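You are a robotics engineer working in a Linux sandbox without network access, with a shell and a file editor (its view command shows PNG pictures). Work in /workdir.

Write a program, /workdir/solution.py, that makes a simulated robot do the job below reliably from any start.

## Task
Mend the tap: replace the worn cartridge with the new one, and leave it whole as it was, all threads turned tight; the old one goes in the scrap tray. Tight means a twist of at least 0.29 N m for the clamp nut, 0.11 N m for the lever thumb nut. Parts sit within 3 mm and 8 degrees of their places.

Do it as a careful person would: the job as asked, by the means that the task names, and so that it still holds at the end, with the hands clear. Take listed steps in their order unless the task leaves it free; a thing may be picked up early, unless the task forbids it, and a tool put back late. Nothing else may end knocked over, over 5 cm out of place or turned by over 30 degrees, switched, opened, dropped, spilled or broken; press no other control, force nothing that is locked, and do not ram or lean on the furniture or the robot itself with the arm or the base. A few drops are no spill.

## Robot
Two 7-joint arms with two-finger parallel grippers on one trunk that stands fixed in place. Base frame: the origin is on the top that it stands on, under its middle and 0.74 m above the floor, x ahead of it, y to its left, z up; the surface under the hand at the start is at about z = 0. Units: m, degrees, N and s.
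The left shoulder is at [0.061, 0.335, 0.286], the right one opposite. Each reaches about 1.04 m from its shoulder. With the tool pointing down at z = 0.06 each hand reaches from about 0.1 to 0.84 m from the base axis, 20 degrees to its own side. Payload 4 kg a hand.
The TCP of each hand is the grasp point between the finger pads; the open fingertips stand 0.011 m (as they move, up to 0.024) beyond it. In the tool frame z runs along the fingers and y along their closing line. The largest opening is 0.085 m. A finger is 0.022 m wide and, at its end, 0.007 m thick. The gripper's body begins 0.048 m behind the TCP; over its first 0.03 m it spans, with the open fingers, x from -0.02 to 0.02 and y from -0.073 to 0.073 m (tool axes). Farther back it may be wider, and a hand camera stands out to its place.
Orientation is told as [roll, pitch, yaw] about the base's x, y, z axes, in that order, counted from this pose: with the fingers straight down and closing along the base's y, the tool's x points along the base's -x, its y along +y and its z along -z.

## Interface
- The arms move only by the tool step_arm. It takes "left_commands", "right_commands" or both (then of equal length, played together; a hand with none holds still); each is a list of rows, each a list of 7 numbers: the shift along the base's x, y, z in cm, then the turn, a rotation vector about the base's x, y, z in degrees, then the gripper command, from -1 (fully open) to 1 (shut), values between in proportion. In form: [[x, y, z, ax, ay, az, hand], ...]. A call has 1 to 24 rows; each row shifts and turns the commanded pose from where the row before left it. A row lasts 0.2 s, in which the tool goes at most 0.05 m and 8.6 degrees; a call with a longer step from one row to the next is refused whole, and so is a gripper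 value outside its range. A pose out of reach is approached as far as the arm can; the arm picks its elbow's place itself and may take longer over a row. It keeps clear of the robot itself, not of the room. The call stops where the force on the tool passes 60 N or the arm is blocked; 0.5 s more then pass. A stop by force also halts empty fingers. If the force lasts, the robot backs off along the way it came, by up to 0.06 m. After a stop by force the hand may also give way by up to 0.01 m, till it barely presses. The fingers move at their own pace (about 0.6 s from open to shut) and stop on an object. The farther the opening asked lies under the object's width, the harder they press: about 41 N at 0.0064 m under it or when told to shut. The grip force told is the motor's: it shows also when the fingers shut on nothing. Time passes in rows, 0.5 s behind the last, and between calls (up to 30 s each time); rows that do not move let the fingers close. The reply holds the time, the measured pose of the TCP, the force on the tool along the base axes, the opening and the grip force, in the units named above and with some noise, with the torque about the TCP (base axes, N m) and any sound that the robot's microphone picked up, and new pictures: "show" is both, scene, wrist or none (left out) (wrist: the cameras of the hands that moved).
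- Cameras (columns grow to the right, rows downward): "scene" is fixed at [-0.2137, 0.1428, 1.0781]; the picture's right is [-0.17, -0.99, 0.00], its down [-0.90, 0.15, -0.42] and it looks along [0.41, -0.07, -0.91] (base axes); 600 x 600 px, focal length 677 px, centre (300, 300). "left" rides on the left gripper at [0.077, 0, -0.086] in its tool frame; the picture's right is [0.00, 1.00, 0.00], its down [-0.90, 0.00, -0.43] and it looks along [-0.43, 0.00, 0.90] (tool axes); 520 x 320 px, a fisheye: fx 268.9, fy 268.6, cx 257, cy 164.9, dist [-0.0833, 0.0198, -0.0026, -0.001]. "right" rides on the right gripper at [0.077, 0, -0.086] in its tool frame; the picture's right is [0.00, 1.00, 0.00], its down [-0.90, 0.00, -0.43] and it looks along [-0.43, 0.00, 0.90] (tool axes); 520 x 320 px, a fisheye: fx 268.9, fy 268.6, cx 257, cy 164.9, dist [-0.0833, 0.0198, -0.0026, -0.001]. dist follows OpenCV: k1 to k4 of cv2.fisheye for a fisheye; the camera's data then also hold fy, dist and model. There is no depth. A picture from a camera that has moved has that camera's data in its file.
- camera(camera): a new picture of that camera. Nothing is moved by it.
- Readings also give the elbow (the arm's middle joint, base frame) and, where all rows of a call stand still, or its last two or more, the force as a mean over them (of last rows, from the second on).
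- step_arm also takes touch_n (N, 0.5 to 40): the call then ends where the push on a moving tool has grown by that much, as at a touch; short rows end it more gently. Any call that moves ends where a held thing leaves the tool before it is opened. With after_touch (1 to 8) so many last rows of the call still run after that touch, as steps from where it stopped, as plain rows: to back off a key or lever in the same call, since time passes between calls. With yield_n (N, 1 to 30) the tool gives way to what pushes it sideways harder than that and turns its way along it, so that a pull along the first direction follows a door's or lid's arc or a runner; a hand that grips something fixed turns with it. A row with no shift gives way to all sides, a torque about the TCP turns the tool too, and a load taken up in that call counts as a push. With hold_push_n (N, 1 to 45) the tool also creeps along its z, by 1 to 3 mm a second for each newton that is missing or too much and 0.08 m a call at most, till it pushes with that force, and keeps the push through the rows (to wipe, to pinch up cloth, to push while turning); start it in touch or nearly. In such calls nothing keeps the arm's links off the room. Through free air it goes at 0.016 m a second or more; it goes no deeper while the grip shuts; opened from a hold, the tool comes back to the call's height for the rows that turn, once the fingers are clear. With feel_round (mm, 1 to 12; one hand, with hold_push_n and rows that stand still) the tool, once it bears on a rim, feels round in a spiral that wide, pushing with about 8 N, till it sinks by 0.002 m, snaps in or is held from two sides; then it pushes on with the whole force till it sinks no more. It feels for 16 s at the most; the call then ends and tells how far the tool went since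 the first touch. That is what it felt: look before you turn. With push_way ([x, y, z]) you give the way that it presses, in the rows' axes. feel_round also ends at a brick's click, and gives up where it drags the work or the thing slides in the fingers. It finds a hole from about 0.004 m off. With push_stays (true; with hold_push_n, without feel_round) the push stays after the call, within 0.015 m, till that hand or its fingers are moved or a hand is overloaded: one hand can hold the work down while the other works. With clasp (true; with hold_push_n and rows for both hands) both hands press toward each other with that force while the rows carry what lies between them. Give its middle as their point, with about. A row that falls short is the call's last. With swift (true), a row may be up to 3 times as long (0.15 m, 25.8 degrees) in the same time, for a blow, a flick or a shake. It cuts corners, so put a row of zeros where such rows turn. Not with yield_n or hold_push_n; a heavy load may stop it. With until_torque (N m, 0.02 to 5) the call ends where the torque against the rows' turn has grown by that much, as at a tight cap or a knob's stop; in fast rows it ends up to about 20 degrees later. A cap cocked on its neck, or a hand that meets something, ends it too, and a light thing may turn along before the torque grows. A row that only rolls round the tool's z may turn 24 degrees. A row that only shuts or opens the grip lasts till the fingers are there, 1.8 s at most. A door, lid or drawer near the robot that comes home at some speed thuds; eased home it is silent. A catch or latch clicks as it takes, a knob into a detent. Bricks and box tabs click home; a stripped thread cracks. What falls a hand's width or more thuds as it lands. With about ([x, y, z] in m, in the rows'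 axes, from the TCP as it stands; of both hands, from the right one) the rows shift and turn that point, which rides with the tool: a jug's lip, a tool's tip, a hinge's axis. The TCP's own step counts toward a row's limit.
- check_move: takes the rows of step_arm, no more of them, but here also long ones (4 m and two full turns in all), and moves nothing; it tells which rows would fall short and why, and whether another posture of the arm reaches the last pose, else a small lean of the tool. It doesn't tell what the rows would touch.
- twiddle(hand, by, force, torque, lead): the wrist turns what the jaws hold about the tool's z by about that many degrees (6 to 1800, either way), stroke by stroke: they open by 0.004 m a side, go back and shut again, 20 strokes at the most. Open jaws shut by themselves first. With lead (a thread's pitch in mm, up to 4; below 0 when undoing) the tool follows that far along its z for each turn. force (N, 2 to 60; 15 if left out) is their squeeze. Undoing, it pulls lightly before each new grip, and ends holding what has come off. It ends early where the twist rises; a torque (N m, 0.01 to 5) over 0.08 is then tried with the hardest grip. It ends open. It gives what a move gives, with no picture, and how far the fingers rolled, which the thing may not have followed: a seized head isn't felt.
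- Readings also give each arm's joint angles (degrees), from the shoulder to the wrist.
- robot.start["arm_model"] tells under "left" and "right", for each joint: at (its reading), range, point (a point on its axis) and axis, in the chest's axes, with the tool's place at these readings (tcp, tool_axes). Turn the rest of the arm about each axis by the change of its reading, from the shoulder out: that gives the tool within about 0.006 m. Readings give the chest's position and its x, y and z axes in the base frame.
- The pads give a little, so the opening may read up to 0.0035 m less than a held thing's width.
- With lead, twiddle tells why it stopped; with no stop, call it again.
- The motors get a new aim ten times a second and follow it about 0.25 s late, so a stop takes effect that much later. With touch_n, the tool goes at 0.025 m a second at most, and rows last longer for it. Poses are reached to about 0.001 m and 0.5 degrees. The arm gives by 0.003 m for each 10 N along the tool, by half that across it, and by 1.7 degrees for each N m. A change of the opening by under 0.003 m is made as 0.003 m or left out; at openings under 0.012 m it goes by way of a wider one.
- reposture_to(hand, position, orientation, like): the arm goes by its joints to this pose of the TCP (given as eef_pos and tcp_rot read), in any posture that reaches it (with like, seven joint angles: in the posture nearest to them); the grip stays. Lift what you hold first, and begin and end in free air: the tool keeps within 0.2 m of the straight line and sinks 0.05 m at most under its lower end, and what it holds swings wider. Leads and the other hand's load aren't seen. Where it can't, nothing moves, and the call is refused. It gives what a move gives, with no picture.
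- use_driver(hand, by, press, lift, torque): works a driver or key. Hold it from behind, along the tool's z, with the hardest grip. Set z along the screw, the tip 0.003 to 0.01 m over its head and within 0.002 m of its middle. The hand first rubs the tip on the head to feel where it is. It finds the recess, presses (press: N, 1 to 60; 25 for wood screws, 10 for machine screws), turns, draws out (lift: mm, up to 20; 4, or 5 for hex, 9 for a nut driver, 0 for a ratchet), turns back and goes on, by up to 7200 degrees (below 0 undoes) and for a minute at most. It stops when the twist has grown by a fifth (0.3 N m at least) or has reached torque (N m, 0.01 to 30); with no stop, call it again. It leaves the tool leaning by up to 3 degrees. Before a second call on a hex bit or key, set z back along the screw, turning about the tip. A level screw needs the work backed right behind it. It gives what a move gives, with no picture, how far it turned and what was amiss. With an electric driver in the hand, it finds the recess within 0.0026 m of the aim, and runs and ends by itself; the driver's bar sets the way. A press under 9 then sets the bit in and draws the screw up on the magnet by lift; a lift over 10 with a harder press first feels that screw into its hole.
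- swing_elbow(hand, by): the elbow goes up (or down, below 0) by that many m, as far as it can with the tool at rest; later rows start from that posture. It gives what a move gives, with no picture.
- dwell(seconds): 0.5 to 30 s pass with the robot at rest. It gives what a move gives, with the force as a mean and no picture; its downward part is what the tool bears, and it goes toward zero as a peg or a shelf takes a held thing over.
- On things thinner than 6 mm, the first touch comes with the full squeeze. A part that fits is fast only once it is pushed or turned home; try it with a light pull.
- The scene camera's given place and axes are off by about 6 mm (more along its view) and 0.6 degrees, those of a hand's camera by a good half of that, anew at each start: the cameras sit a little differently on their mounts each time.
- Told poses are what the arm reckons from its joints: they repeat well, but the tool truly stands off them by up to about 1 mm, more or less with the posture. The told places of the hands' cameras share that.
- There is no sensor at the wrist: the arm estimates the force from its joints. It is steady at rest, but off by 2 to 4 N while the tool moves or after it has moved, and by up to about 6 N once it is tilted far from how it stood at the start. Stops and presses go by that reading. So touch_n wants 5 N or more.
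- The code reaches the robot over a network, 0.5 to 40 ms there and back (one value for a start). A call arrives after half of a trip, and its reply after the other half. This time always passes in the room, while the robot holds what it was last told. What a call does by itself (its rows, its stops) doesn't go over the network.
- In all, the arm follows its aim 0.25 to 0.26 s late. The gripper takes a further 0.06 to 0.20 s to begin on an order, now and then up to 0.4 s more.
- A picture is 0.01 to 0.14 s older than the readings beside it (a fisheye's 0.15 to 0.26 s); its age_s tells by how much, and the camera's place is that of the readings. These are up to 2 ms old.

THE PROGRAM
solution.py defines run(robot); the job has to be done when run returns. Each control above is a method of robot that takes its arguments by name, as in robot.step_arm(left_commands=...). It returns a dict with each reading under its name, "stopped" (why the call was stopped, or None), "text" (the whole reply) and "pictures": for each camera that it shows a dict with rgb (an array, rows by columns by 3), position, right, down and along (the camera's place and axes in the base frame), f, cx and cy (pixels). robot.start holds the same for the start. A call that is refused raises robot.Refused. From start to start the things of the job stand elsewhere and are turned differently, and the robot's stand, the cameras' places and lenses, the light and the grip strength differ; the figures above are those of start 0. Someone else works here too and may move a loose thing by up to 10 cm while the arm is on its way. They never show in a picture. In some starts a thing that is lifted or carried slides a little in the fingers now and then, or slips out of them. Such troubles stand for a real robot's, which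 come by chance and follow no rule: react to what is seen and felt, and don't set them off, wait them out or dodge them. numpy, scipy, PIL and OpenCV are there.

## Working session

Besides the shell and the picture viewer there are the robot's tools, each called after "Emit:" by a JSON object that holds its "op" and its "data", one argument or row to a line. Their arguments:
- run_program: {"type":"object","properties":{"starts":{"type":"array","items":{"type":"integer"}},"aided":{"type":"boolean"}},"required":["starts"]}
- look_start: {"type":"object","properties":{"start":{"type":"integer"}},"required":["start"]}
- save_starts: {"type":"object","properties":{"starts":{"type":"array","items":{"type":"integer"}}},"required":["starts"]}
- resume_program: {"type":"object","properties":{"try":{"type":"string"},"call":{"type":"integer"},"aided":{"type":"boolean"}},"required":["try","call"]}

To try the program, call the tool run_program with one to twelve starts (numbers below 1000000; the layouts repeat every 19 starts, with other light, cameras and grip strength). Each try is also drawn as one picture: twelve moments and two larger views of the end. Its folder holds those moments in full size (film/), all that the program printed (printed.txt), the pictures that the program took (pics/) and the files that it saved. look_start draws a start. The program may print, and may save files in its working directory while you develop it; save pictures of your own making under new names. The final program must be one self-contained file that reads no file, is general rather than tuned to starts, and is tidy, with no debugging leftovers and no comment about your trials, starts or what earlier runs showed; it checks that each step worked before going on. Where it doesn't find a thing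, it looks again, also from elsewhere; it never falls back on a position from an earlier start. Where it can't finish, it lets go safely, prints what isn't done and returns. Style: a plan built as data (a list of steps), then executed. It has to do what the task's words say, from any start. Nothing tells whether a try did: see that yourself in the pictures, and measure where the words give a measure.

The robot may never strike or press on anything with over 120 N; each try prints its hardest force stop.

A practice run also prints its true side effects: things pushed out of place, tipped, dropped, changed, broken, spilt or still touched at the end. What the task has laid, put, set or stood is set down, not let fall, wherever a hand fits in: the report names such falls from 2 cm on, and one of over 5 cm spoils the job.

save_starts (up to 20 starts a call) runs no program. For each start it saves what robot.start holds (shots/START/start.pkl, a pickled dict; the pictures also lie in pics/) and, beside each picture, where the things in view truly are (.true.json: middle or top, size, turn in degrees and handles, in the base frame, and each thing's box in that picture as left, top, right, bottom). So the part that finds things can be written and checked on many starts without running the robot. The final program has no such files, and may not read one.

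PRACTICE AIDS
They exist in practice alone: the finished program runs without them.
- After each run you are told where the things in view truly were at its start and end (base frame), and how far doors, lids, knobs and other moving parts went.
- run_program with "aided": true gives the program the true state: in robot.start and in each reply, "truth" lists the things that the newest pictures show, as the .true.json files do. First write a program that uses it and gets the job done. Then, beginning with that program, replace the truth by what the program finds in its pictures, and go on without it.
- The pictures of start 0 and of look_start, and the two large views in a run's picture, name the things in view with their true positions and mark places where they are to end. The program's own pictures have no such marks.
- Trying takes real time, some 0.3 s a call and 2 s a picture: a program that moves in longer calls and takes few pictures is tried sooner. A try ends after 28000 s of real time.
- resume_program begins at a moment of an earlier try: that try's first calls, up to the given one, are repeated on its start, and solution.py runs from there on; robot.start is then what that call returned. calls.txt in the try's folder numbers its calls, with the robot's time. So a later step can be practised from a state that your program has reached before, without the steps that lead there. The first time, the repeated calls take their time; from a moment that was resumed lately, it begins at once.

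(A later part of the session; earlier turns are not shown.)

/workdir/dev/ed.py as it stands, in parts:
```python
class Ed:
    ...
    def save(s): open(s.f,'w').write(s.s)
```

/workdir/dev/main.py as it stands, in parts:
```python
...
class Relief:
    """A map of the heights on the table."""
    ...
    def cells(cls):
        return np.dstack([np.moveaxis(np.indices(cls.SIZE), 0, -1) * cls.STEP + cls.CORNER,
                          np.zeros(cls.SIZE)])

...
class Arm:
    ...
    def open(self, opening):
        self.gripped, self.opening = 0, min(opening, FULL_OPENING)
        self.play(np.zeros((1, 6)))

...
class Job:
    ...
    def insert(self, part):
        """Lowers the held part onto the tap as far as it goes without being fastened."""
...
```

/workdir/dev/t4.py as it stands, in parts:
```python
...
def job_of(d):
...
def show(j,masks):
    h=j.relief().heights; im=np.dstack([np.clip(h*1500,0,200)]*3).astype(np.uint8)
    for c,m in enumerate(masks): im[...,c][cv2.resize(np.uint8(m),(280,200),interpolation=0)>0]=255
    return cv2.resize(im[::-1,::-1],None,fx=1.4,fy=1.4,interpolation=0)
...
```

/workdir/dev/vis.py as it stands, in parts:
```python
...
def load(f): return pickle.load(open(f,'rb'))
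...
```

Emit:
{"op": "run_program", "data": {
  "starts": [112,113,114,115,116,117,118,119,120,121,122,123],
  "aided": true
}}

```text
start 112: the program ran to its end; ended at 592 s after 291 calls; force stops 0; side effects: none; picture: runs/036_start112/film.png
truly, at the start (base frame, m): new cartridge middle [0.338, 0.065, 0.044], turned 109.0 degrees; tap lever middle [0.295, 0.23, 0.163], turned -90.0 degrees; tap dome middle [0.325, 0.23, 0.131], turned -90.0 degrees; lever cap middle [0.325, 0.23, 0.181], turned -90.0 degrees; scrap tray top [0.185, 0.007, 0.004], turned -113.0 degrees; leaflet middle [0.551, 0.136, 0.133], turned -104.0 degrees; scrap tray middle [0.185, 0.007, 0.018], turned -113.0 degrees
truly, at the end (base frame, m): new cartridge middle [0.338, 0.065, 0.044], turned 109.0 degrees; heat stop ring middle [0.725, 0.471, 0.017], turned 125.0 degrees; tap lever middle [0.32, -0.049, 0.009], turned -2.0 degrees; clamp nut middle [0.325, 0.23, 0.127], turned -90.0 degrees; tap dome middle [0.382, -0.15, 0.019], turned -90.0 degrees; lever thumb nut middle [0.23, 0.121, 0.006], turned -121.0 degrees; lever cap middle [0.16, 0.17, 0.009], turned -90.0 degrees; worn cartridge middle [0.325, 0.23, 0.139], turned -90.0 degrees; scrap tray top [0.185, 0.007, 0.004], turned -113.0 degrees; leaflet middle [0.551, 0.136, 0.133], turned -104.0 degrees; scrap tray middle [0.185, 0.007, 0.018], turned -113.0 degrees
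Stopped: the fingers did not close on the part.
Not done: take off the stop ring; take off the clamp nut; put the worn cartridge in the scrap tray; fit the new cartridge; fit the clamp nut; fit the stop ring; fit the dome; fit the lever; straighten the lever; fit the thumb nut; fit the cap; take the hand away.
t 592 calls 291 elbow -0.33 8 setbacks

start 113: the program ran to its end; ended at 1060 s after 640 calls; force stops 0; side effects: wr cartridge old was dropped, not set down; picture: runs/036_start113/film.png
truly, at the start (base frame, m): new cartridge middle [0.253, -0.061, 0.044], turned -29.0 degrees; tap lever middle [0.295, 0.08, 0.163], turned -90.0 degrees; tap dome middle [0.325, 0.08, 0.131], turned -90.0 degrees; lever cap middle [0.325, 0.08, 0.181], turned -90.0 degrees; scrap tray top [0.284, -0.225, 0.004], turned -97.0 degrees; leaflet middle [0.555, 0.029, 0.133], turned -100.0 degrees; scrap tray middle [0.284, -0.225, 0.018], turned -97.0 degrees
truly, at the end (base frame, m): new cartridge middle [0.325, 0.081, 0.139], turned -90.0 degrees; tap lever middle [0.295, 0.08, 0.163], turned -89.0 degrees; tap dome middle [0.325, 0.08, 0.131], turned -90.0 degrees; lever cap middle [0.325, 0.08, 0.181], turned -90.0 degrees; worn cartridge middle [0.332, -0.193, 0.03], turned -49.0 degrees; scrap tray top [0.285, -0.225, 0.004], turned -97.0 degrees; leaflet middle [0.555, 0.029, 0.133], turned -100.0 degrees
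The tap is mended and the worn cartridge is in the scrap tray.
t 1060 calls 640 elbow -0.35 3 setbacks

start 114: the program ran to its end; ended at 1866 s after 898 calls; force stops 0; side effects: none; picture: runs/036_start114/film.png
truly, at the start (base frame, m): new cartridge middle [0.097, 0.1, 0.044], turned -7.0 degrees; tap lever middle [0.195, 0.13, 0.163], turned -90.0 degrees; tap dome middle [0.225, 0.13, 0.131], turned -90.0 degrees; lever cap middle [0.225, 0.13, 0.181], turned -90.0 degrees; scrap tray top [0.273, -0.185, 0.004], turned -116.0 degrees; leaflet middle [0.498, 0.252, 0.133], turned -87.0 degrees; scrap tray middle [0.273, -0.185, 0.018], turned -116.0 degrees
truly, at the end (base frame, m): new cartridge middle [0.225, 0.13, 0.139], turned 91.0 degrees; tap lever middle [0.195, 0.13, 0.163], turned -89.0 degrees; tap dome middle [0.225, 0.13, 0.131], turned -90.0 degrees; lever cap middle [0.225, 0.13, 0.181], turned -85.0 degrees; worn cartridge middle [0.271, -0.182, 0.048], turned -84.0 degrees; scrap tray top [0.272, -0.186, 0.004], turned -117.0 degrees
The tap is mended and the worn cartridge is in the scrap tray.
t 1866 calls 898 elbow -0.47 6 setbacks

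start 115: the program ran to its end; ended at 792 s after 391 calls; force stops 0; side effects: none; picture: runs/036_start115/film.png
truly, at the start (base frame, m): new cartridge middle [0.126, 0.127, 0.044], turned -168.0 degrees; tap lever middle [0.245, 0.18, 0.163], turned -90.0 degrees; tap dome middle [0.275, 0.18, 0.131], turned -90.0 degrees; lever cap middle [0.275, 0.18, 0.181], turned -90.0 degrees; scrap tray top [0.173, -0.164, 0.004], turned -74.0 degrees; leaflet middle [0.521, 0.163, 0.133], turned -86.0 degrees
truly, at the end (base frame, m): new cartridge middle [0.126, 0.127, 0.044], turned -168.0 degrees; heat stop ring middle [0.096, 0.268, 0.005], turned -166.0 degrees; tap lever middle [0.15, 0.021, 0.009], turned 0.0 degrees; clamp nut middle [0.578, -0.26, 0.008], turned -40.0 degrees; tap dome middle [0.338, -0.069, 0.019], turned -91.0 degrees; lever thumb nut middle [0.22, 0.039, 0.006], turned -31.0 degrees; lever cap middle [0.319, 0.018, 0.009], turned -90.0 degrees; worn cartridge middle [0.275, 0.18, 0.139], turned -90.0 degrees; scrap tray top [0.173, -0.164, 0.004], turned -74.0 degrees; leaflet middle [0.521, 0.163, 0.133], turned -86.0 degrees; scrap tray middle [0.173, -0.164, 0.018], turned -74.0 degrees
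Stopped: the fingers did not close on the part.
Not done: take off the clamp nut; put the worn cartridge in the scrap tray; fit the new cartridge; fit the clamp nut; fit the stop ring; fit the dome; fit the lever; straighten the lever; fit the thumb nut; fit the cap; take the hand away.
t 792 calls 391 elbow -0.33 9 setbacks

start 116: the program ran to its end; ended at 1583 s after 930 calls; force stops 0; side effects: wr tap thumb on the floor; picture: runs/036_start116/film.png
truly, at the start (base frame, m): new cartridge middle [0.213, 0.089, 0.044], turned -91.0 degrees; tap lever middle [0.245, 0.28, 0.163], turned -90.0 degrees; tap dome middle [0.275, 0.28, 0.131], turned -90.0 degrees; lever cap middle [0.275, 0.28, 0.181], turned -90.0 degrees; scrap tray top [0.238, -0.077, 0.004], turned -117.0 degrees; leaflet middle [0.508, 0.402, 0.133], turned -92.0 degrees; scrap tray middle [0.238, -0.077, 0.018], turned -117.0 degrees
truly, at the end (base frame, m): new cartridge middle [0.275, 0.281, 0.139], turned 89.0 degrees; tap lever middle [0.245, 0.281, 0.162], turned -91.0 degrees; tap dome middle [0.275, 0.28, 0.131], turned -124.0 degrees; lever cap middle [0.33, 0.119, 0.009], turned -90.0 degrees; worn cartridge middle [0.24, -0.077, 0.048], turned -96.0 degrees; scrap tray top [0.238, -0.077, 0.004], turned -117.0 degrees; leaflet middle [0.508, 0.402, 0.133], turned -92.0 degrees; scrap tray middle [0.238, -0.077, 0.018], turned -117.0 degrees
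Stopped: the fingers did not close on the part.
Not done: fit the thumb nut; fit the cap; take the hand away.
t 1583 calls 930 elbow -0.33 15 setbacks

start 117: the program ran to its end; ended at 407 s after 176 calls; force stops 0; side effects: wr tap cap on the floor; picture: runs/036_start117/film.png
truly, at the start (base frame, m): new cartridge middle [0.33, -0.011, 0.044], turned 83.0 degrees; tap lever middle [0.295, 0.13, 0.163], turned -90.0 degrees; tap dome middle [0.325, 0.13, 0.131], turned -90.0 degrees; lever cap middle [0.325, 0.13, 0.181], turned -90.0 degrees; scrap tray top [0.173, -0.03, 0.004], turned -143.0 degrees; leaflet middle [0.57, 0.172, 0.133], turned -77.0 degrees; scrap tray middle [0.173, -0.03, 0.018], turned -143.0 degrees
truly, at the end (base frame, m): 
Stopped: the fingers did not close on the part.
Not done: take off the cap; centre on the stem; take off the thumb nut; take off the lever; take off the dome; take off the stop ring; take off the clamp nut; put the worn cartridge in the scrap tray; fit the new cartridge; fit the clamp nut; fit the stop ring; fit the dome; fit the lever; straighten the lever; fit the thumb nut; fit the cap; take the hand away.
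t 407 calls 176 elbow -0.33 8 setbacks

start 118: the program ran to its end; ended at 1340 s after 606 calls; force stops 0; side effects: none; picture: runs/036_start118/film.png
truly, at the start (base frame, m): new cartridge middle [0.125, 0.233, 0.044], turned 169.0 degrees; tap lever middle [0.195, 0.13, 0.163], turned -90.0 degrees; tap dome middle [0.225, 0.13, 0.131], turned -90.0 degrees; lever cap middle [0.225, 0.13, 0.181], turned -90.0 degrees; scrap tray top [0.158, -0.054, 0.004], turned -69.0 degrees; leaflet middle [0.517, 0.119, 0.133], turned -90.0 degrees; masking tape middle [0.53, 0.73, 0.013], turned -90.0 degrees; scrap tray middle [0.158, -0.054, 0.018], turned -69.0 degrees
truly, at the end (base frame, m): new cartridge middle [0.064, 0.256, 0.018], turned -114.0 degrees; heat stop ring middle [0.32, 0.22, 0.005], turned -90.0 degrees; tap lever middle [0.32, -0.099, 0.009], turned 0.0 degrees; clamp nut middle [0.4, -0.17, 0.008], turned 65.0 degrees; tap dome middle [0.21, 0.27, 0.019], turned -90.0 degrees; lever thumb nut middle [0.319, -0.001, 0.006], turned 168.0 degrees; lever cap middle [0.423, -0.253, 0.009], turned -132.0 degrees; worn cartridge middle [0.161, -0.053, 0.048], turned -101.0 degrees; scrap tray top [0.158, -0.054, 0.004], turned -69.0 degrees; scrap tray middle [0.158, -0.054, 0.018], turned -69.0 degrees; leaflet middle [0.517, 0.119, 0.133], turned -90.0 degrees
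Stopped: the fingers did not close on the part.
Not done: fit the new cartridge; fit the clamp nut; fit the stop ring; fit the dome; fit the lever; straighten the lever; fit the thumb nut; fit the cap; take the hand away.
t 1340 calls 606 elbow -0.33 12 setbacks

start 119: the program ran to its end; ended at 1595 s after 912 calls; force stops 0; side effects: none; picture: runs/036_start119/film.png
truly, at the start (base frame, m): new cartridge middle [0.219, 0.17, 0.044], turned 166.0 degrees; tap lever middle [0.295, 0.23, 0.163], turned -90.0 degrees; tap dome middle [0.325, 0.23, 0.131], turned -90.0 degrees; lever cap middle [0.325, 0.23, 0.181], turned -90.0 degrees; scrap tray top [0.331, -0.015, 0.004], turned 78.0 degrees; scrap tray middle [0.331, -0.015, 0.018], turned 78.0 degrees; leaflet middle [0.561, 0.286, 0.133], turned -80.0 degrees
truly, at the end (base frame, m): new cartridge middle [0.325, 0.23, 0.139], turned -89.0 degrees; tap lever middle [0.295, 0.23, 0.163], turned -89.0 degrees; tap dome middle [0.325, 0.23, 0.131], turned -92.0 degrees; lever cap middle [0.325, 0.23, 0.181], turned -90.0 degrees; worn cartridge middle [0.328, -0.016, 0.048], turned -100.0 degrees; scrap tray top [0.331, -0.015, 0.004], turned 78.0 degrees; scrap tray middle [0.331, -0.015, 0.018], turned 78.0 degrees
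The tap is mended and the worn cartridge is in the scrap tray.
t 1595 calls 912 elbow -0.32 7 setbacks

start 120: the program ran to its end; ended at 1162 s after 430 calls; force stops 0; side effects: wr odd pencil was pushed out of place; wr cartridge old was dropped, not set down; picture: runs/036_start120/film.png
truly, at the start (base frame, m): new cartridge middle [0.109, 0.124, 0.044], turned -61.0 degrees; tap lever middle [0.195, 0.23, 0.163], turned -90.0 degrees; tap dome middle [0.225, 0.23, 0.131], turned -90.0 degrees; lever cap middle [0.225, 0.23, 0.181], turned -90.0 degrees; scrap tray top [0.308, -0.084, 0.004], turned -125.0 degrees; leaflet middle [0.48, 0.265, 0.133], turned -86.0 degrees; scrap tray middle [0.308, -0.084, 0.018], turned -125.0 degrees
truly, at the end (base frame, m): 
Stopped: the fingers did not close on the part.
Not done: put the worn cartridge in the scrap tray; fit the new cartridge; fit the clamp nut; fit the stop ring; fit the dome; fit the lever; straighten the lever; fit the thumb nut; fit the cap; take the hand away.
t 1162 calls 430 elbow -0.37 12 setbacks

start 121: the program ran to its end; ended at 403 s after 172 calls; force stops 0; side effects: none; picture: runs/036_start121/film.png
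truly, at the start (base frame, m): new cartridge middle [0.281, 0.367, 0.044], turned -147.0 degrees; tap lever middle [0.245, 0.23, 0.163], turned -90.0 degrees; tap dome middle [0.275, 0.23, 0.131], turned -90.0 degrees; lever cap middle [0.275, 0.23, 0.181], turned -90.0 degrees; scrap tray top [0.267, -0.066, 0.004], turned -9.0 degrees; leaflet middle [0.56, 0.299, 0.133], turned -90.0 degrees; scrap tray middle [0.267, -0.066, 0.018], turned -9.0 degrees
truly, at the end (base frame, m): new cartridge middle [0.281, 0.367, 0.044], turned -147.0 degrees; tap lever middle [0.245, 0.23, 0.163], turned -90.0 degrees; tap dome middle [0.275, 0.23, 0.131], turned -90.0 degrees; lever thumb nut middle [0.275, 0.23, 0.177], turned -90.0 degrees; lever cap middle [0.375, 0.229, 0.019], turned 59.0 degrees; scrap tray top [0.267, -0.066, 0.004], turned -9.0 degrees; leaflet middle [0.56, 0.299, 0.133], turned -90.0 degrees; scrap tray middle [0.267, -0.066, 0.018], turned -9.0 degrees
Stopped: the fingers did not close on the part.
Not done: take off the cap; centre on the stem; take off the thumb nut; take off the lever; take off the dome; take off the stop ring; take off the clamp nut; put the worn cartridge in the scrap tray; fit the new cartridge; fit the clamp nut; fit the stop ring; fit the dome; fit the lever; straighten the lever; fit the thumb nut; fit the cap; take the hand away.
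t 403 calls 172 elbow -0.33 8 setbacks

start 122: the program ran to its end; ended at 1454 s after 806 calls; force stops 0; side effects: none; picture: runs/036_start122/film.png
truly, at the start (base frame, m): new cartridge middle [0.345, -0.052, 0.044], turned 24.0 degrees; tap lever middle [0.295, 0.08, 0.163], turned -90.0 degrees; tap dome middle [0.325, 0.08, 0.131], turned -90.0 degrees; lever cap middle [0.325, 0.08, 0.181], turned -90.0 degrees; scrap tray top [0.335, -0.269, 0.004], turned -70.0 degrees; scrap tray middle [0.335, -0.269, 0.018], turned -70.0 degrees; leaflet middle [0.592, 0.194, 0.133], turned -91.0 degrees
truly, at the end (base frame, m): new cartridge middle [0.325, 0.081, 0.139], turned 91.0 degrees; tap lever middle [0.295, 0.08, 0.163], turned -89.0 degrees; tap dome middle [0.325, 0.08, 0.131], turned -90.0 degrees; lever cap middle [0.325, 0.08, 0.181], turned -75.0 degrees; worn cartridge middle [0.331, -0.273, 0.048], turned -77.0 degrees; scrap tray top [0.335, -0.269, 0.004], turned -70.0 degrees
The tap is mended and the worn cartridge is in the scrap tray.
t 1454 calls 806 elbow -0.38 4 setbacks

start 123: the program ran to its end; ended at 599 s after 281 calls; force stops 0; side effects: none; picture: runs/036_start123/film.png
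truly, at the start (base frame, m): new cartridge middle [0.141, 0.085, 0.044], turned 65.0 degrees; tap lever middle [0.145, 0.23, 0.163], turned -90.0 degrees; tap dome middle [0.175, 0.23, 0.131], turned -90.0 degrees; lever cap middle [0.175, 0.23, 0.181], turned -90.0 degrees; scrap tray top [0.195, -0.069, 0.004], turned 141.0 degrees; leaflet middle [0.432, 0.245, 0.133], turned -86.0 degrees; scrap tray middle [0.195, -0.069, 0.018], turned 141.0 degrees
truly, at the end (base frame, m): new cartridge middle [0.141, 0.085, 0.044], turned 65.0 degrees; heat stop ring middle [0.175, 0.23, 0.14], turned -90.0 degrees; tap lever middle [0.399, -0.102, 0.009], turned -45.0 degrees; clamp nut middle [0.175, 0.23, 0.127], turned -90.0 degrees; tap dome middle [0.341, 0.055, 0.03], turned -95.0 degrees; lever thumb nut middle [0.271, 0.139, 0.006], turned -33.0 degrees; lever cap middle [0.243, 0.08, 0.009], turned -87.0 degrees; worn cartridge middle [0.175, 0.23, 0.139], turned -90.0 degrees; scrap tray top [0.195, -0.069, 0.004], turned 141.0 degrees; leaflet middle [0.432, 0.245, 0.133], turned -86.0 degrees; scrap tray middle [0.195, -0.069, 0.018], turned 141.0 degrees
Stopped: the fingers did not close on the part.
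Not done: take off the dome; take off the stop ring; take off the clamp nut; put the worn cartridge in the scrap tray; fit the new cartridge; fit the clamp nut; fit the stop ring; fit the dome; fit the lever; straighten the lever; fit the thumb nut; fit the cap; take the hand away.
t 599 calls 281 elbow -0.33 8 setbacks
```

```bash
cd /workdir && python dev/sum.py 'runs/036_*' | sed -E 's/(\[fingers did not close on part\] ?){2,}/[nc..] /g' | cut -c1-330
```

```text
== 036_start112 Stopped: the fingers did not close on the part. | Not done: take off the stop ring; take o
   off stop ring : DROP144
== 036_start113 The tap is mended and the worn cartridge is in the scrap tray. | t 1060 calls 640 elbow -0
   off thumb nut : park DROP115 Lup.82/0 Xup.88/0
   put worn cartridge : DROP237 Lup.54/78e30 Xup.52/78e29
   fit clamp nut : Lup.73/0 DROP300 park park park Lup.85/0 Xup.77/0
== 036_start114 The tap is mended and the worn cartridge is in the scrap tray. | t 1866 calls 898 elbow -0
   off cap : park DROP22 Lup.76/0 Xup.74/0
   off thumb nut : park DROP113 Lup.86/0e119 Xinv.88/0e120
   off lever : DROP132 Lup.74/0e371 Lup.55/0e365 Lup.56/0e364 Lup.75/0e367 Linv.46/0e368 Lup.75/0e367
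   fit clamp nut : Lup.88/? DROP317 Lup.83/? Xinv.86/? tumb Lup.87/0 Xup.90/0
   fit lever : Lup.77/0 Lup.75/0 Lup.56/0e7 Lup.56/0e7 Lup.77/0 Linv.47/0 Lup.77/0 park Lup.70/0e235 Xup.83/0e234 DROP597 Lside.49/0e411 park park park Lup.83/0e250 Xup.85/0e248
   fit thumb nut : Lup.84/0e119 Xinv.89/0e120 tumb Lup.85/0 Xup.88/0
   fit cap : Lup.72/0 DROP851 Lup.77/0 Xup.82/0
== 036_start115 Stopped: the fingers did not close on the part. | Not done: take off the clamp nut; put th
   off stop ring : DROP144 Lup.64/0 Lup.71/0 Lup.55/0 Lup.71/0
   off clamp nut : DROP214 Lside.53/0e17 Lup.51/0 Lup.49/0 [fingers did not close on part] Lside.53/0e16 Lup.51/0 Lside.49/0e21 [fingers did not close on part] Lside.55/0e17 Lup.50/0 Lside.49/0e21 [fingers did not close on part] Lside.53/0e16 Lup.50/0 Lside.47/0e21 [fingers did not close on part] Lside.56/0e17 Lup.51/0 Lside.49/
== 036_start116 Stopped: the fingers did not close on the part. | Not done: fit the thumb nut; fit the cap
   off thumb nut : park DROP106 Lup.80/0 Xup.80/0
   off dome : DROP138 Linv.64/180 Xinv.72/180
   off stop ring : DROP156 Lup.79/? Xup.83/?
   fit new cartridge : Lup.61/0 Xup.64/0 DROP265 Lside.70/0e71 Xside.71/0e71 tumb Lup.61/0e62 Xup.63/0e61
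   fit clamp nut : Lup.85/? DROP366 Lup.81/? Xinv.87/? tumb Lup.85/? Xup.80/? [part slipped in fingers] Lup.82/? Xup.82/?
   fit stop ring : Lup.79/? DROP560 Lup.78/180 Xup.83/180
   fit dome : Linv.68/180 Xinv.71/180 tumb Lup.74/0 Xup.72/0
   fit thumb nut : Lup.80/0 DROP756
== 036_start117 Stopped: the fingers did not close on the part. | Not done: take off the cap; centre on th
   off cap : DROP21
== 036_start118 Stopped: the fingers did not close on the part. | Not done: fit the new cartridge; fit the
   off cap : DROP21 Lside.62/0e10 Xup.71/0
   off thumb nut : DROP117 park park
   off clamp nut : DROP243 park park
   put worn cartridge : DROP303 Lup.50/0 Xup.51/0 Lup.51/0
   fit new cartridge : Lup.63/0 Lup.61/0 Xup.68/0 DROP455 Lside.46/90e17 [nc..] Lside.46/90e17 [fingers did not close on part] Lside.45/90e17 Lside.46/90e19 [fingers did not close on part] Lside.45/90e17 [nc..] 
== 036_start119 The tap is mended and the worn cartridge is in the scrap tray. | t 1595 calls 912 elbow -0
   off lever : DROP118 Linv.82/180 Xinv.84/180
   off stop ring : park DROP152 Lup.80/0 Xup.83/0
   fit new cartridge : Lup.61/0 Xup.70/0 [new cartridge does not go down to ] park Lup.66/0 Xup.70/0 [new cartridge does not go down to ] park Lup.65/0 Xup.70/0
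   fit dome : Lup.80/0 DROP495 Lup.79/0 Xup.78/0
   fit lever : Lup.86/180 Xinv.87/180 tumb topp Lside.72/90e30 Xside.68/90e28 topp !!HIT634 [arm was stopped (stopped in row 5 ] Lside.72/90e30 Xside.75/90e29 topp Lup.76/0 Xup.74/0
   fit thumb nut : Lup.84/0 DROP728 park park park Lup.83/0 Xup.91/0
== 036_start120 Stopped: the fingers did not close on the part. | Not done: put the worn cartridge in the 
   off thumb nut : DROP102 park park
   off lever : DROP145 Lside.73/90e29 Lside.67/90e30 Lside.49/90e30 Lside.73/90e29
   off stop ring : DROP183 Lup.76/0 Xup.83/0
   off clamp nut : DROP258 Lside.64/0e585 Xinv.87/0e604
   put worn cartridge : DROP281
== 036_start121 Stopped: the fingers did not close on the part. | Not done: take off the cap; centre on th
   off cap : park DROP22
== 036_start122 The tap is mended and the worn cartridge is in the scrap tray. | t 1454 calls 806 elbow -0
   off cap : DROP21 park park
   off lever : DROP141 Linv.83/180 Xinv.81/180
   off stop ring : DROP172 park park
   fit lever : Lup.70/180 Xinv.86/180 park Lup.72/180 Xinv.75/180 tumb topp Lside.77/90e30 Xside.80/90e30 topp Lup.74/0 Xup.79/0
   fit cap : Lup.72/0 Xup.73/0 DROP716 park park park Lup.72/0 Xup.72/0
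== 036_start123 Stopped: the fingers did not close on the part. | Not done: take off the dome; take off th
   off dome : DROP131 Lside.52/121e18 Lside.50/121e14 Lside.49/121e10 Lside.55/121e13 [fingers did not close on part] Lside.49/121e14 Lside.47/121e10 Lside.54/121e11 [fingers did not close on part] Lside.46/121e17 Lside.48/121e13 Lside.47/121e10 Lside.50/121e12 [fingers did not close on part] Lside.51/121e8 Lside.45/121e12 Lside
```

```bash
cd /workdir && awk '/fit the new/{f=1} /fit the clamp/{exit} f' runs/036_start119/log.txt | grep -E "NOTE.*examine|grip<|insert|SETBACK|release" | grep -v "rise<\|glide<\|rest<insert" | cut -c1-105 | awk '!/wiggle/ || n++%5==0' | head -50; awk '$1>=600 && $1<=640' runs/036_start119/log.txt | grep -E "topple|release" | cut -c1-260; grep -E "NOTE lever" runs/036_start119/log.txt | tail -22 | grep examine | cut -c1-130
```

```text
   NOTE new cartridge 0.70 up [218.9 170.1   0. ] 166.0 err [-0.1  0.1  0. ] 0.0 tilt 0  @examine 246
260 open<grip<pick t481 p 219.0 169.9 66.7 r -0.1 0.1 -117.8 F -2 0 -2 T -0.18 o 23.7 g41 q7 -20 q5 13 q6
264 insert<fit t488 p 325.6 230.2 250.1 r -0.1 -0.2 166.4 F -1 -2 -1 T -0.24 o 23.7 g40 q7 -77 q5 -2 q6 8
265 lower<insert<fit t493 p 325.3 230.5 201.6 r -0.1 -0.2 166.4 F 0 -2 -1 T -0.13 o 23.7 g40 q7 -77 q5 -2
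266 lower<insert<fit t498 p 325.1 230.5 165.3 r 0.0 0.0 166.3 F -2 -1 -1 T -0.02 o 23.7 g40 q7 -77 q5 -2 
267 lower<insert<fit t500 p 325.1 230.6 165.3 r 0.0 0.0 166.3 F -1 -1 -1 T -0.03 o 23.7 g41 q7 -77 q5 -2 
268 rest<feel_round<insert t506 p 324.5 228.6 165.7 r -1.5 0.2 166.3 F -0 -1 -0 T -0.15 o 23.7 g41 q7 -77
269 lower<insert<fit t507 p 324.5 228.6 165.7 r -1.5 0.2 166.3 F -1 -2 -1 T -0.15 o 23.7 g41 q7 -77 q5 -2
270 wiggle<insert<fit t508 p 324.7 229.7 165.2 r -0.3 0.1 169.4 F -1 -1 6 T -0.08 o 23.7 g41 q7 -74 q5 -1
275 wiggle<insert<fit t522 p 324.9 229.5 164.3 r -0.3 0.1 163.1 F 1 0 0 T -0.06 o 23.7 g40 q7 -80 q5 -2 q
277 lower<insert<fit t524 p 324.7 229.8 164.4 r 0.1 0.3 163.1 F 1 -1 -1 T -0.07 o 23.7 g41 q7 -80 q5 -2 q
278 rest<feel_round<insert t541 p 325.5 232.0 164.8 r 1.8 0.0 165.7 F -7 -11 7 T -0.11 o 23.7 g41 q7 -78 
279 lower<insert<fit t543 p 325.2 231.9 164.8 r 1.8 0.0 165.7 F -2 -2 -1 T -0.22 o 23.7 g42 q7 -78 q5 -2 
283 wiggle<insert<fit t551 p 325.3 230.8 164.2 r 0.3 -0.1 161.8 F 1 -2 -0 T -0.03 o 23.7 g41 q7 -81 q5 -3
285 lower<insert<fit t553 p 325.3 230.9 164.2 r 0.3 -0.1 161.8 F -0 -1 0 T -0.04 o 23.7 g41 q7 -81 q5 -3 
286 lower<insert<fit t554 p 325.3 230.7 164.2 r 0.3 -0.1 161.8 F -0 -1 0 T -0.03 o 23.7 g41 q7 -81 q5 -3 
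   SETBACK the new cartridge does not go down to its place
293 open<release<set_down t569 p 210.2 159.9 67.9 r 0.0 0.0 -90.1 F 0 -3 -2 T -0.11 o 39.6 g0 q7 3 q5 17 
   NOTE new cartridge 0.70 up [211.1 159.9   0. ] 14.5 err [ 0.1 -0.1  0. ] -0.5 tilt 0  @examine 301
315 open<grip<pick t601 p 211.1 159.6 66.1 r -0.4 0.3 -107.5 F -1 0 0 T -0.02 o 23.7 g42 q7 -12 q5 15 q6 
319 insert<fit t608 p 325.7 229.8 250.5 r 0.1 -0.1 -31.5 F 0 -1 -2 T -0.13 o 23.7 g40 q7 72 q5 25 q6 90 e
320 lower<insert<fit t614 p 325.3 230.2 201.4 r 0.1 -0.1 -31.5 F -0 -1 -0 T -0.16 o 23.7 g41 q7 71 q5 25 
321 lower<insert<fit t619 p 325.4 230.3 164.5 r 0.0 0.0 -31.5 F -0 -2 -1 T -0.22 o 23.7 g41 q7 70 q5 26 q
322 lower<insert<fit t620 p 325.4 230.3 164.5 r 0.0 0.0 -31.5 F -0 -2 -1 T -0.19 o 23.7 g41 q7 70 q5 26 q
323 rest<feel_round<insert t626 p 325.1 228.0 164.7 r 1.3 0.0 -31.1 F -0 -2 -1 T -0.19 o 23.7 g41 q7 70 q
324 lower<insert<fit t627 p 325.1 228.0 164.7 r 1.4 0.0 -31.1 F -0 -3 -1 T -0.17 o 23.7 g41 q7 70 q5 26 q
327 lower<insert<fit t631 p 325.5 229.0 164.4 r 0.1 0.1 -29.0 F -0 -2 -1 T -0.17 o 23.7 g41 q7 72 q5 26 q
328 lower<insert<fit t632 p 325.4 229.0 164.4 r 0.2 0.0 -29.0 F 0 -2 -1 T -0.19 o 23.7 g41 q7 72 q5 26 q6
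329 rest<feel_round<insert t649 p 325.6 231.1 164.6 r -0.7 -0.5 -30.4 F 0 -2 2 T -0.09 o 23.7 g41 q7 71 q
330 lower<insert<fit t650 p 325.4 231.3 164.7 r -1.1 -0.4 -30.3 F 0 -3 0 T -0.06 o 23.7 g41 q7 72 q5 25 q
332 wiggle<insert<fit t653 p 325.4 230.8 164.4 r -0.2 0.1 -33.1 F -2 -4 8 T -0.04 o 23.7 g40 q7 69 q5 25 
335 lower<insert<fit t657 p 325.2 230.7 164.3 r -0.1 0.0 -27.7 F -2 -3 -1 T -0.20 o 23.7 g41 q7 74 q5 26 
336 lower<insert<fit t658 p 325.2 230.7 164.3 r -0.1 0.0 -27.7 F -2 -3 -1 T -0.20 o 23.7 g41 q7 74 q5 26 
   SETBACK the new cartridge does not go down to its place
344 open<release<set_down t672 p 210.4 160.2 69.2 r 0.1 -0.2 -89.9 F -2 -2 0 T -0.08 o 39.6 g0 q7 24 q5 -
   NOTE new cartridge 0.70 up [210.2 159.8   0. ] 29.0 err [ 0.2 -0.2  0. ] -1.0 tilt 0  @examine 352
366 open<grip<pick t705 p 210.5 158.7 65.6 r -0.1 0.2 -106.9 F 1 -1 -0 T -0.04 o 23.9 g41 q7 9 q5 -11 q6 
370 insert<fit t711 p 325.3 230.9 250.2 r 0.0 0.1 -45.7 F -1 -2 -2 T -0.11 o 23.9 g40 q7 70 q5 0 q6 87 ey
371 lower<insert<fit t717 p 324.7 230.4 202.9 r 0.0 0.1 -45.7 F -1 -1 -1 T -0.20 o 23.9 g40 q7 70 q5 -0 q
372 lower<insert<fit t721 p 325.6 229.9 173.8 r -0.1 -0.2 -45.8 F -0 -3 -2 T -0.17 o 23.9 g40 q7 70 q5 0 
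373 lower<insert<fit t724 p 325.7 229.8 160.8 r 0.0 -0.2 -45.8 F 0 -1 -1 T -0.20 o 23.9 g41 q7 70 q5 0 q6
374 lower<insert<fit t725 p 325.7 229.8 160.8 r -0.1 -0.2 -45.8 F 0 -1 -1 T -0.21 o 23.9 g41 q7 70 q5 0 q
375 open<release<leave_on_tap t726 p 325.0 230.4 161.1 r 0.0 -0.1 -45.8 F 0 -0 -1 T -0.28 o 39.6 g0 q7 70
625 open<release<set_down t1137 p 150.1 209.3 36.4 r 0.2 0.0 -135.0 F -1 -0 -1 T -0.17 o 33.6 g0 q7 -44 q5 10 q6 48 ey -0.02 
626 topple<turn_over<fetch t1138 p 149.7 209.1 83.8 r 0.2 0.0 -135.0 F -0 -1 0 T -0.19 o 33.6 g0 q7 -43 q5 10 q6 53 ey -0.04 
627 open<topple<turn_over t1139 p 149.7 209.2 84.0 r 0.2 0.0 -135.0 F -0 -1 0 T -0.19 o 0.0 g33 q7 -43 q5 10 q6 53 ey -0.04 
628 glide<topple<turn_over t1140 p 174.1 185.1 84.3 r 0.1 0.0 -135.0 F 0 -1 -1 T 0.03 o 0.0 g33 q7 -40 q5 10 q6 51 ey -0.06 
629 lower<topple<turn_over t1142 p 174.2 184.4 58.6 r 0.2 -0.1 -135.0 F -2 -0 0 T -0.12 o 0.0 g33 q7 -41 q5 10 q6 48 ey -0.05 
630 topple<turn_over<fetch t1143 p 142.2 216.8 57.9 r 0.3 0.0 -135.0 F -1 -1 -1 T -0.11 o 0.0 g33 q7 -44 q5 10 q6 51 ey -0.03 
   NOTE lever 0.84 inv [661.1 -79.5   0. ] 54.0 err [0.4 0.3 0. ] -180.0 tilt 180  @examine 129
   NOTE lever 0.87 inv [660.9 -80.2   0. ] 53.5 err [ 0.2 -0.5  0. ] 179.5 tilt 180  @examine 553
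   NOTE lever 0.68 side [192.1  44.3   0. ] 19.0 err [27.1  8.3 10. ] -90.0 tilt 90  @examine 604
   NOTE lever 0.75 side [124.7 221.4   0. ] 61.5 err [14.7 25.4 10. ] -88.5 tilt 90  @examine 654
   NOTE lever 0.74 up [166.4 140.7   0. ] 130.0 err [ 0.6 -0.3  0. ] 0.0 tilt 0  @examine 689
```

```bash
cd /workdir && cat > dev/t14.py <<'E'
import sys; sys.path.insert(0,'dev')
from t11 import *
ims=[]
for s,p in ((115,(.578,-.26)),(123,(.341,.055)),(118,(.064,.256)),(112,(.725,.471))):
    j=job_of(f'runs/036_start{s}'); m=np.linalg.norm(Relief.cells()[::2,::2,:2]-p,axis=-1)<.012
    ims.append(show(j,[m]))
def pic(s,n): return cv2.resize(load(glob.glob(f'runs/036_start{s}/{n:03d}_*.pkl')[0])['rgb'],(392,280))
for s,name in ((115,'clamp nut'),(123,'dome'),(118,'new cartridge')):
    n=[int(l.split()[-1]) for l in open(f'runs/036_start{s}/log.txt') if l.startswith('   NOTE '+name) and 'side' in l][0]
    ims.append(pic(s,n))
ims.append(pic(113,[int(l.split()[-1]) for l in open(f'runs/036_start113/log.txt') if l.startswith('   NOTE worn')][-1]))
save('dev/a.png',ims,4)
E
python dev/t14.py
```

```text
(no output)
```

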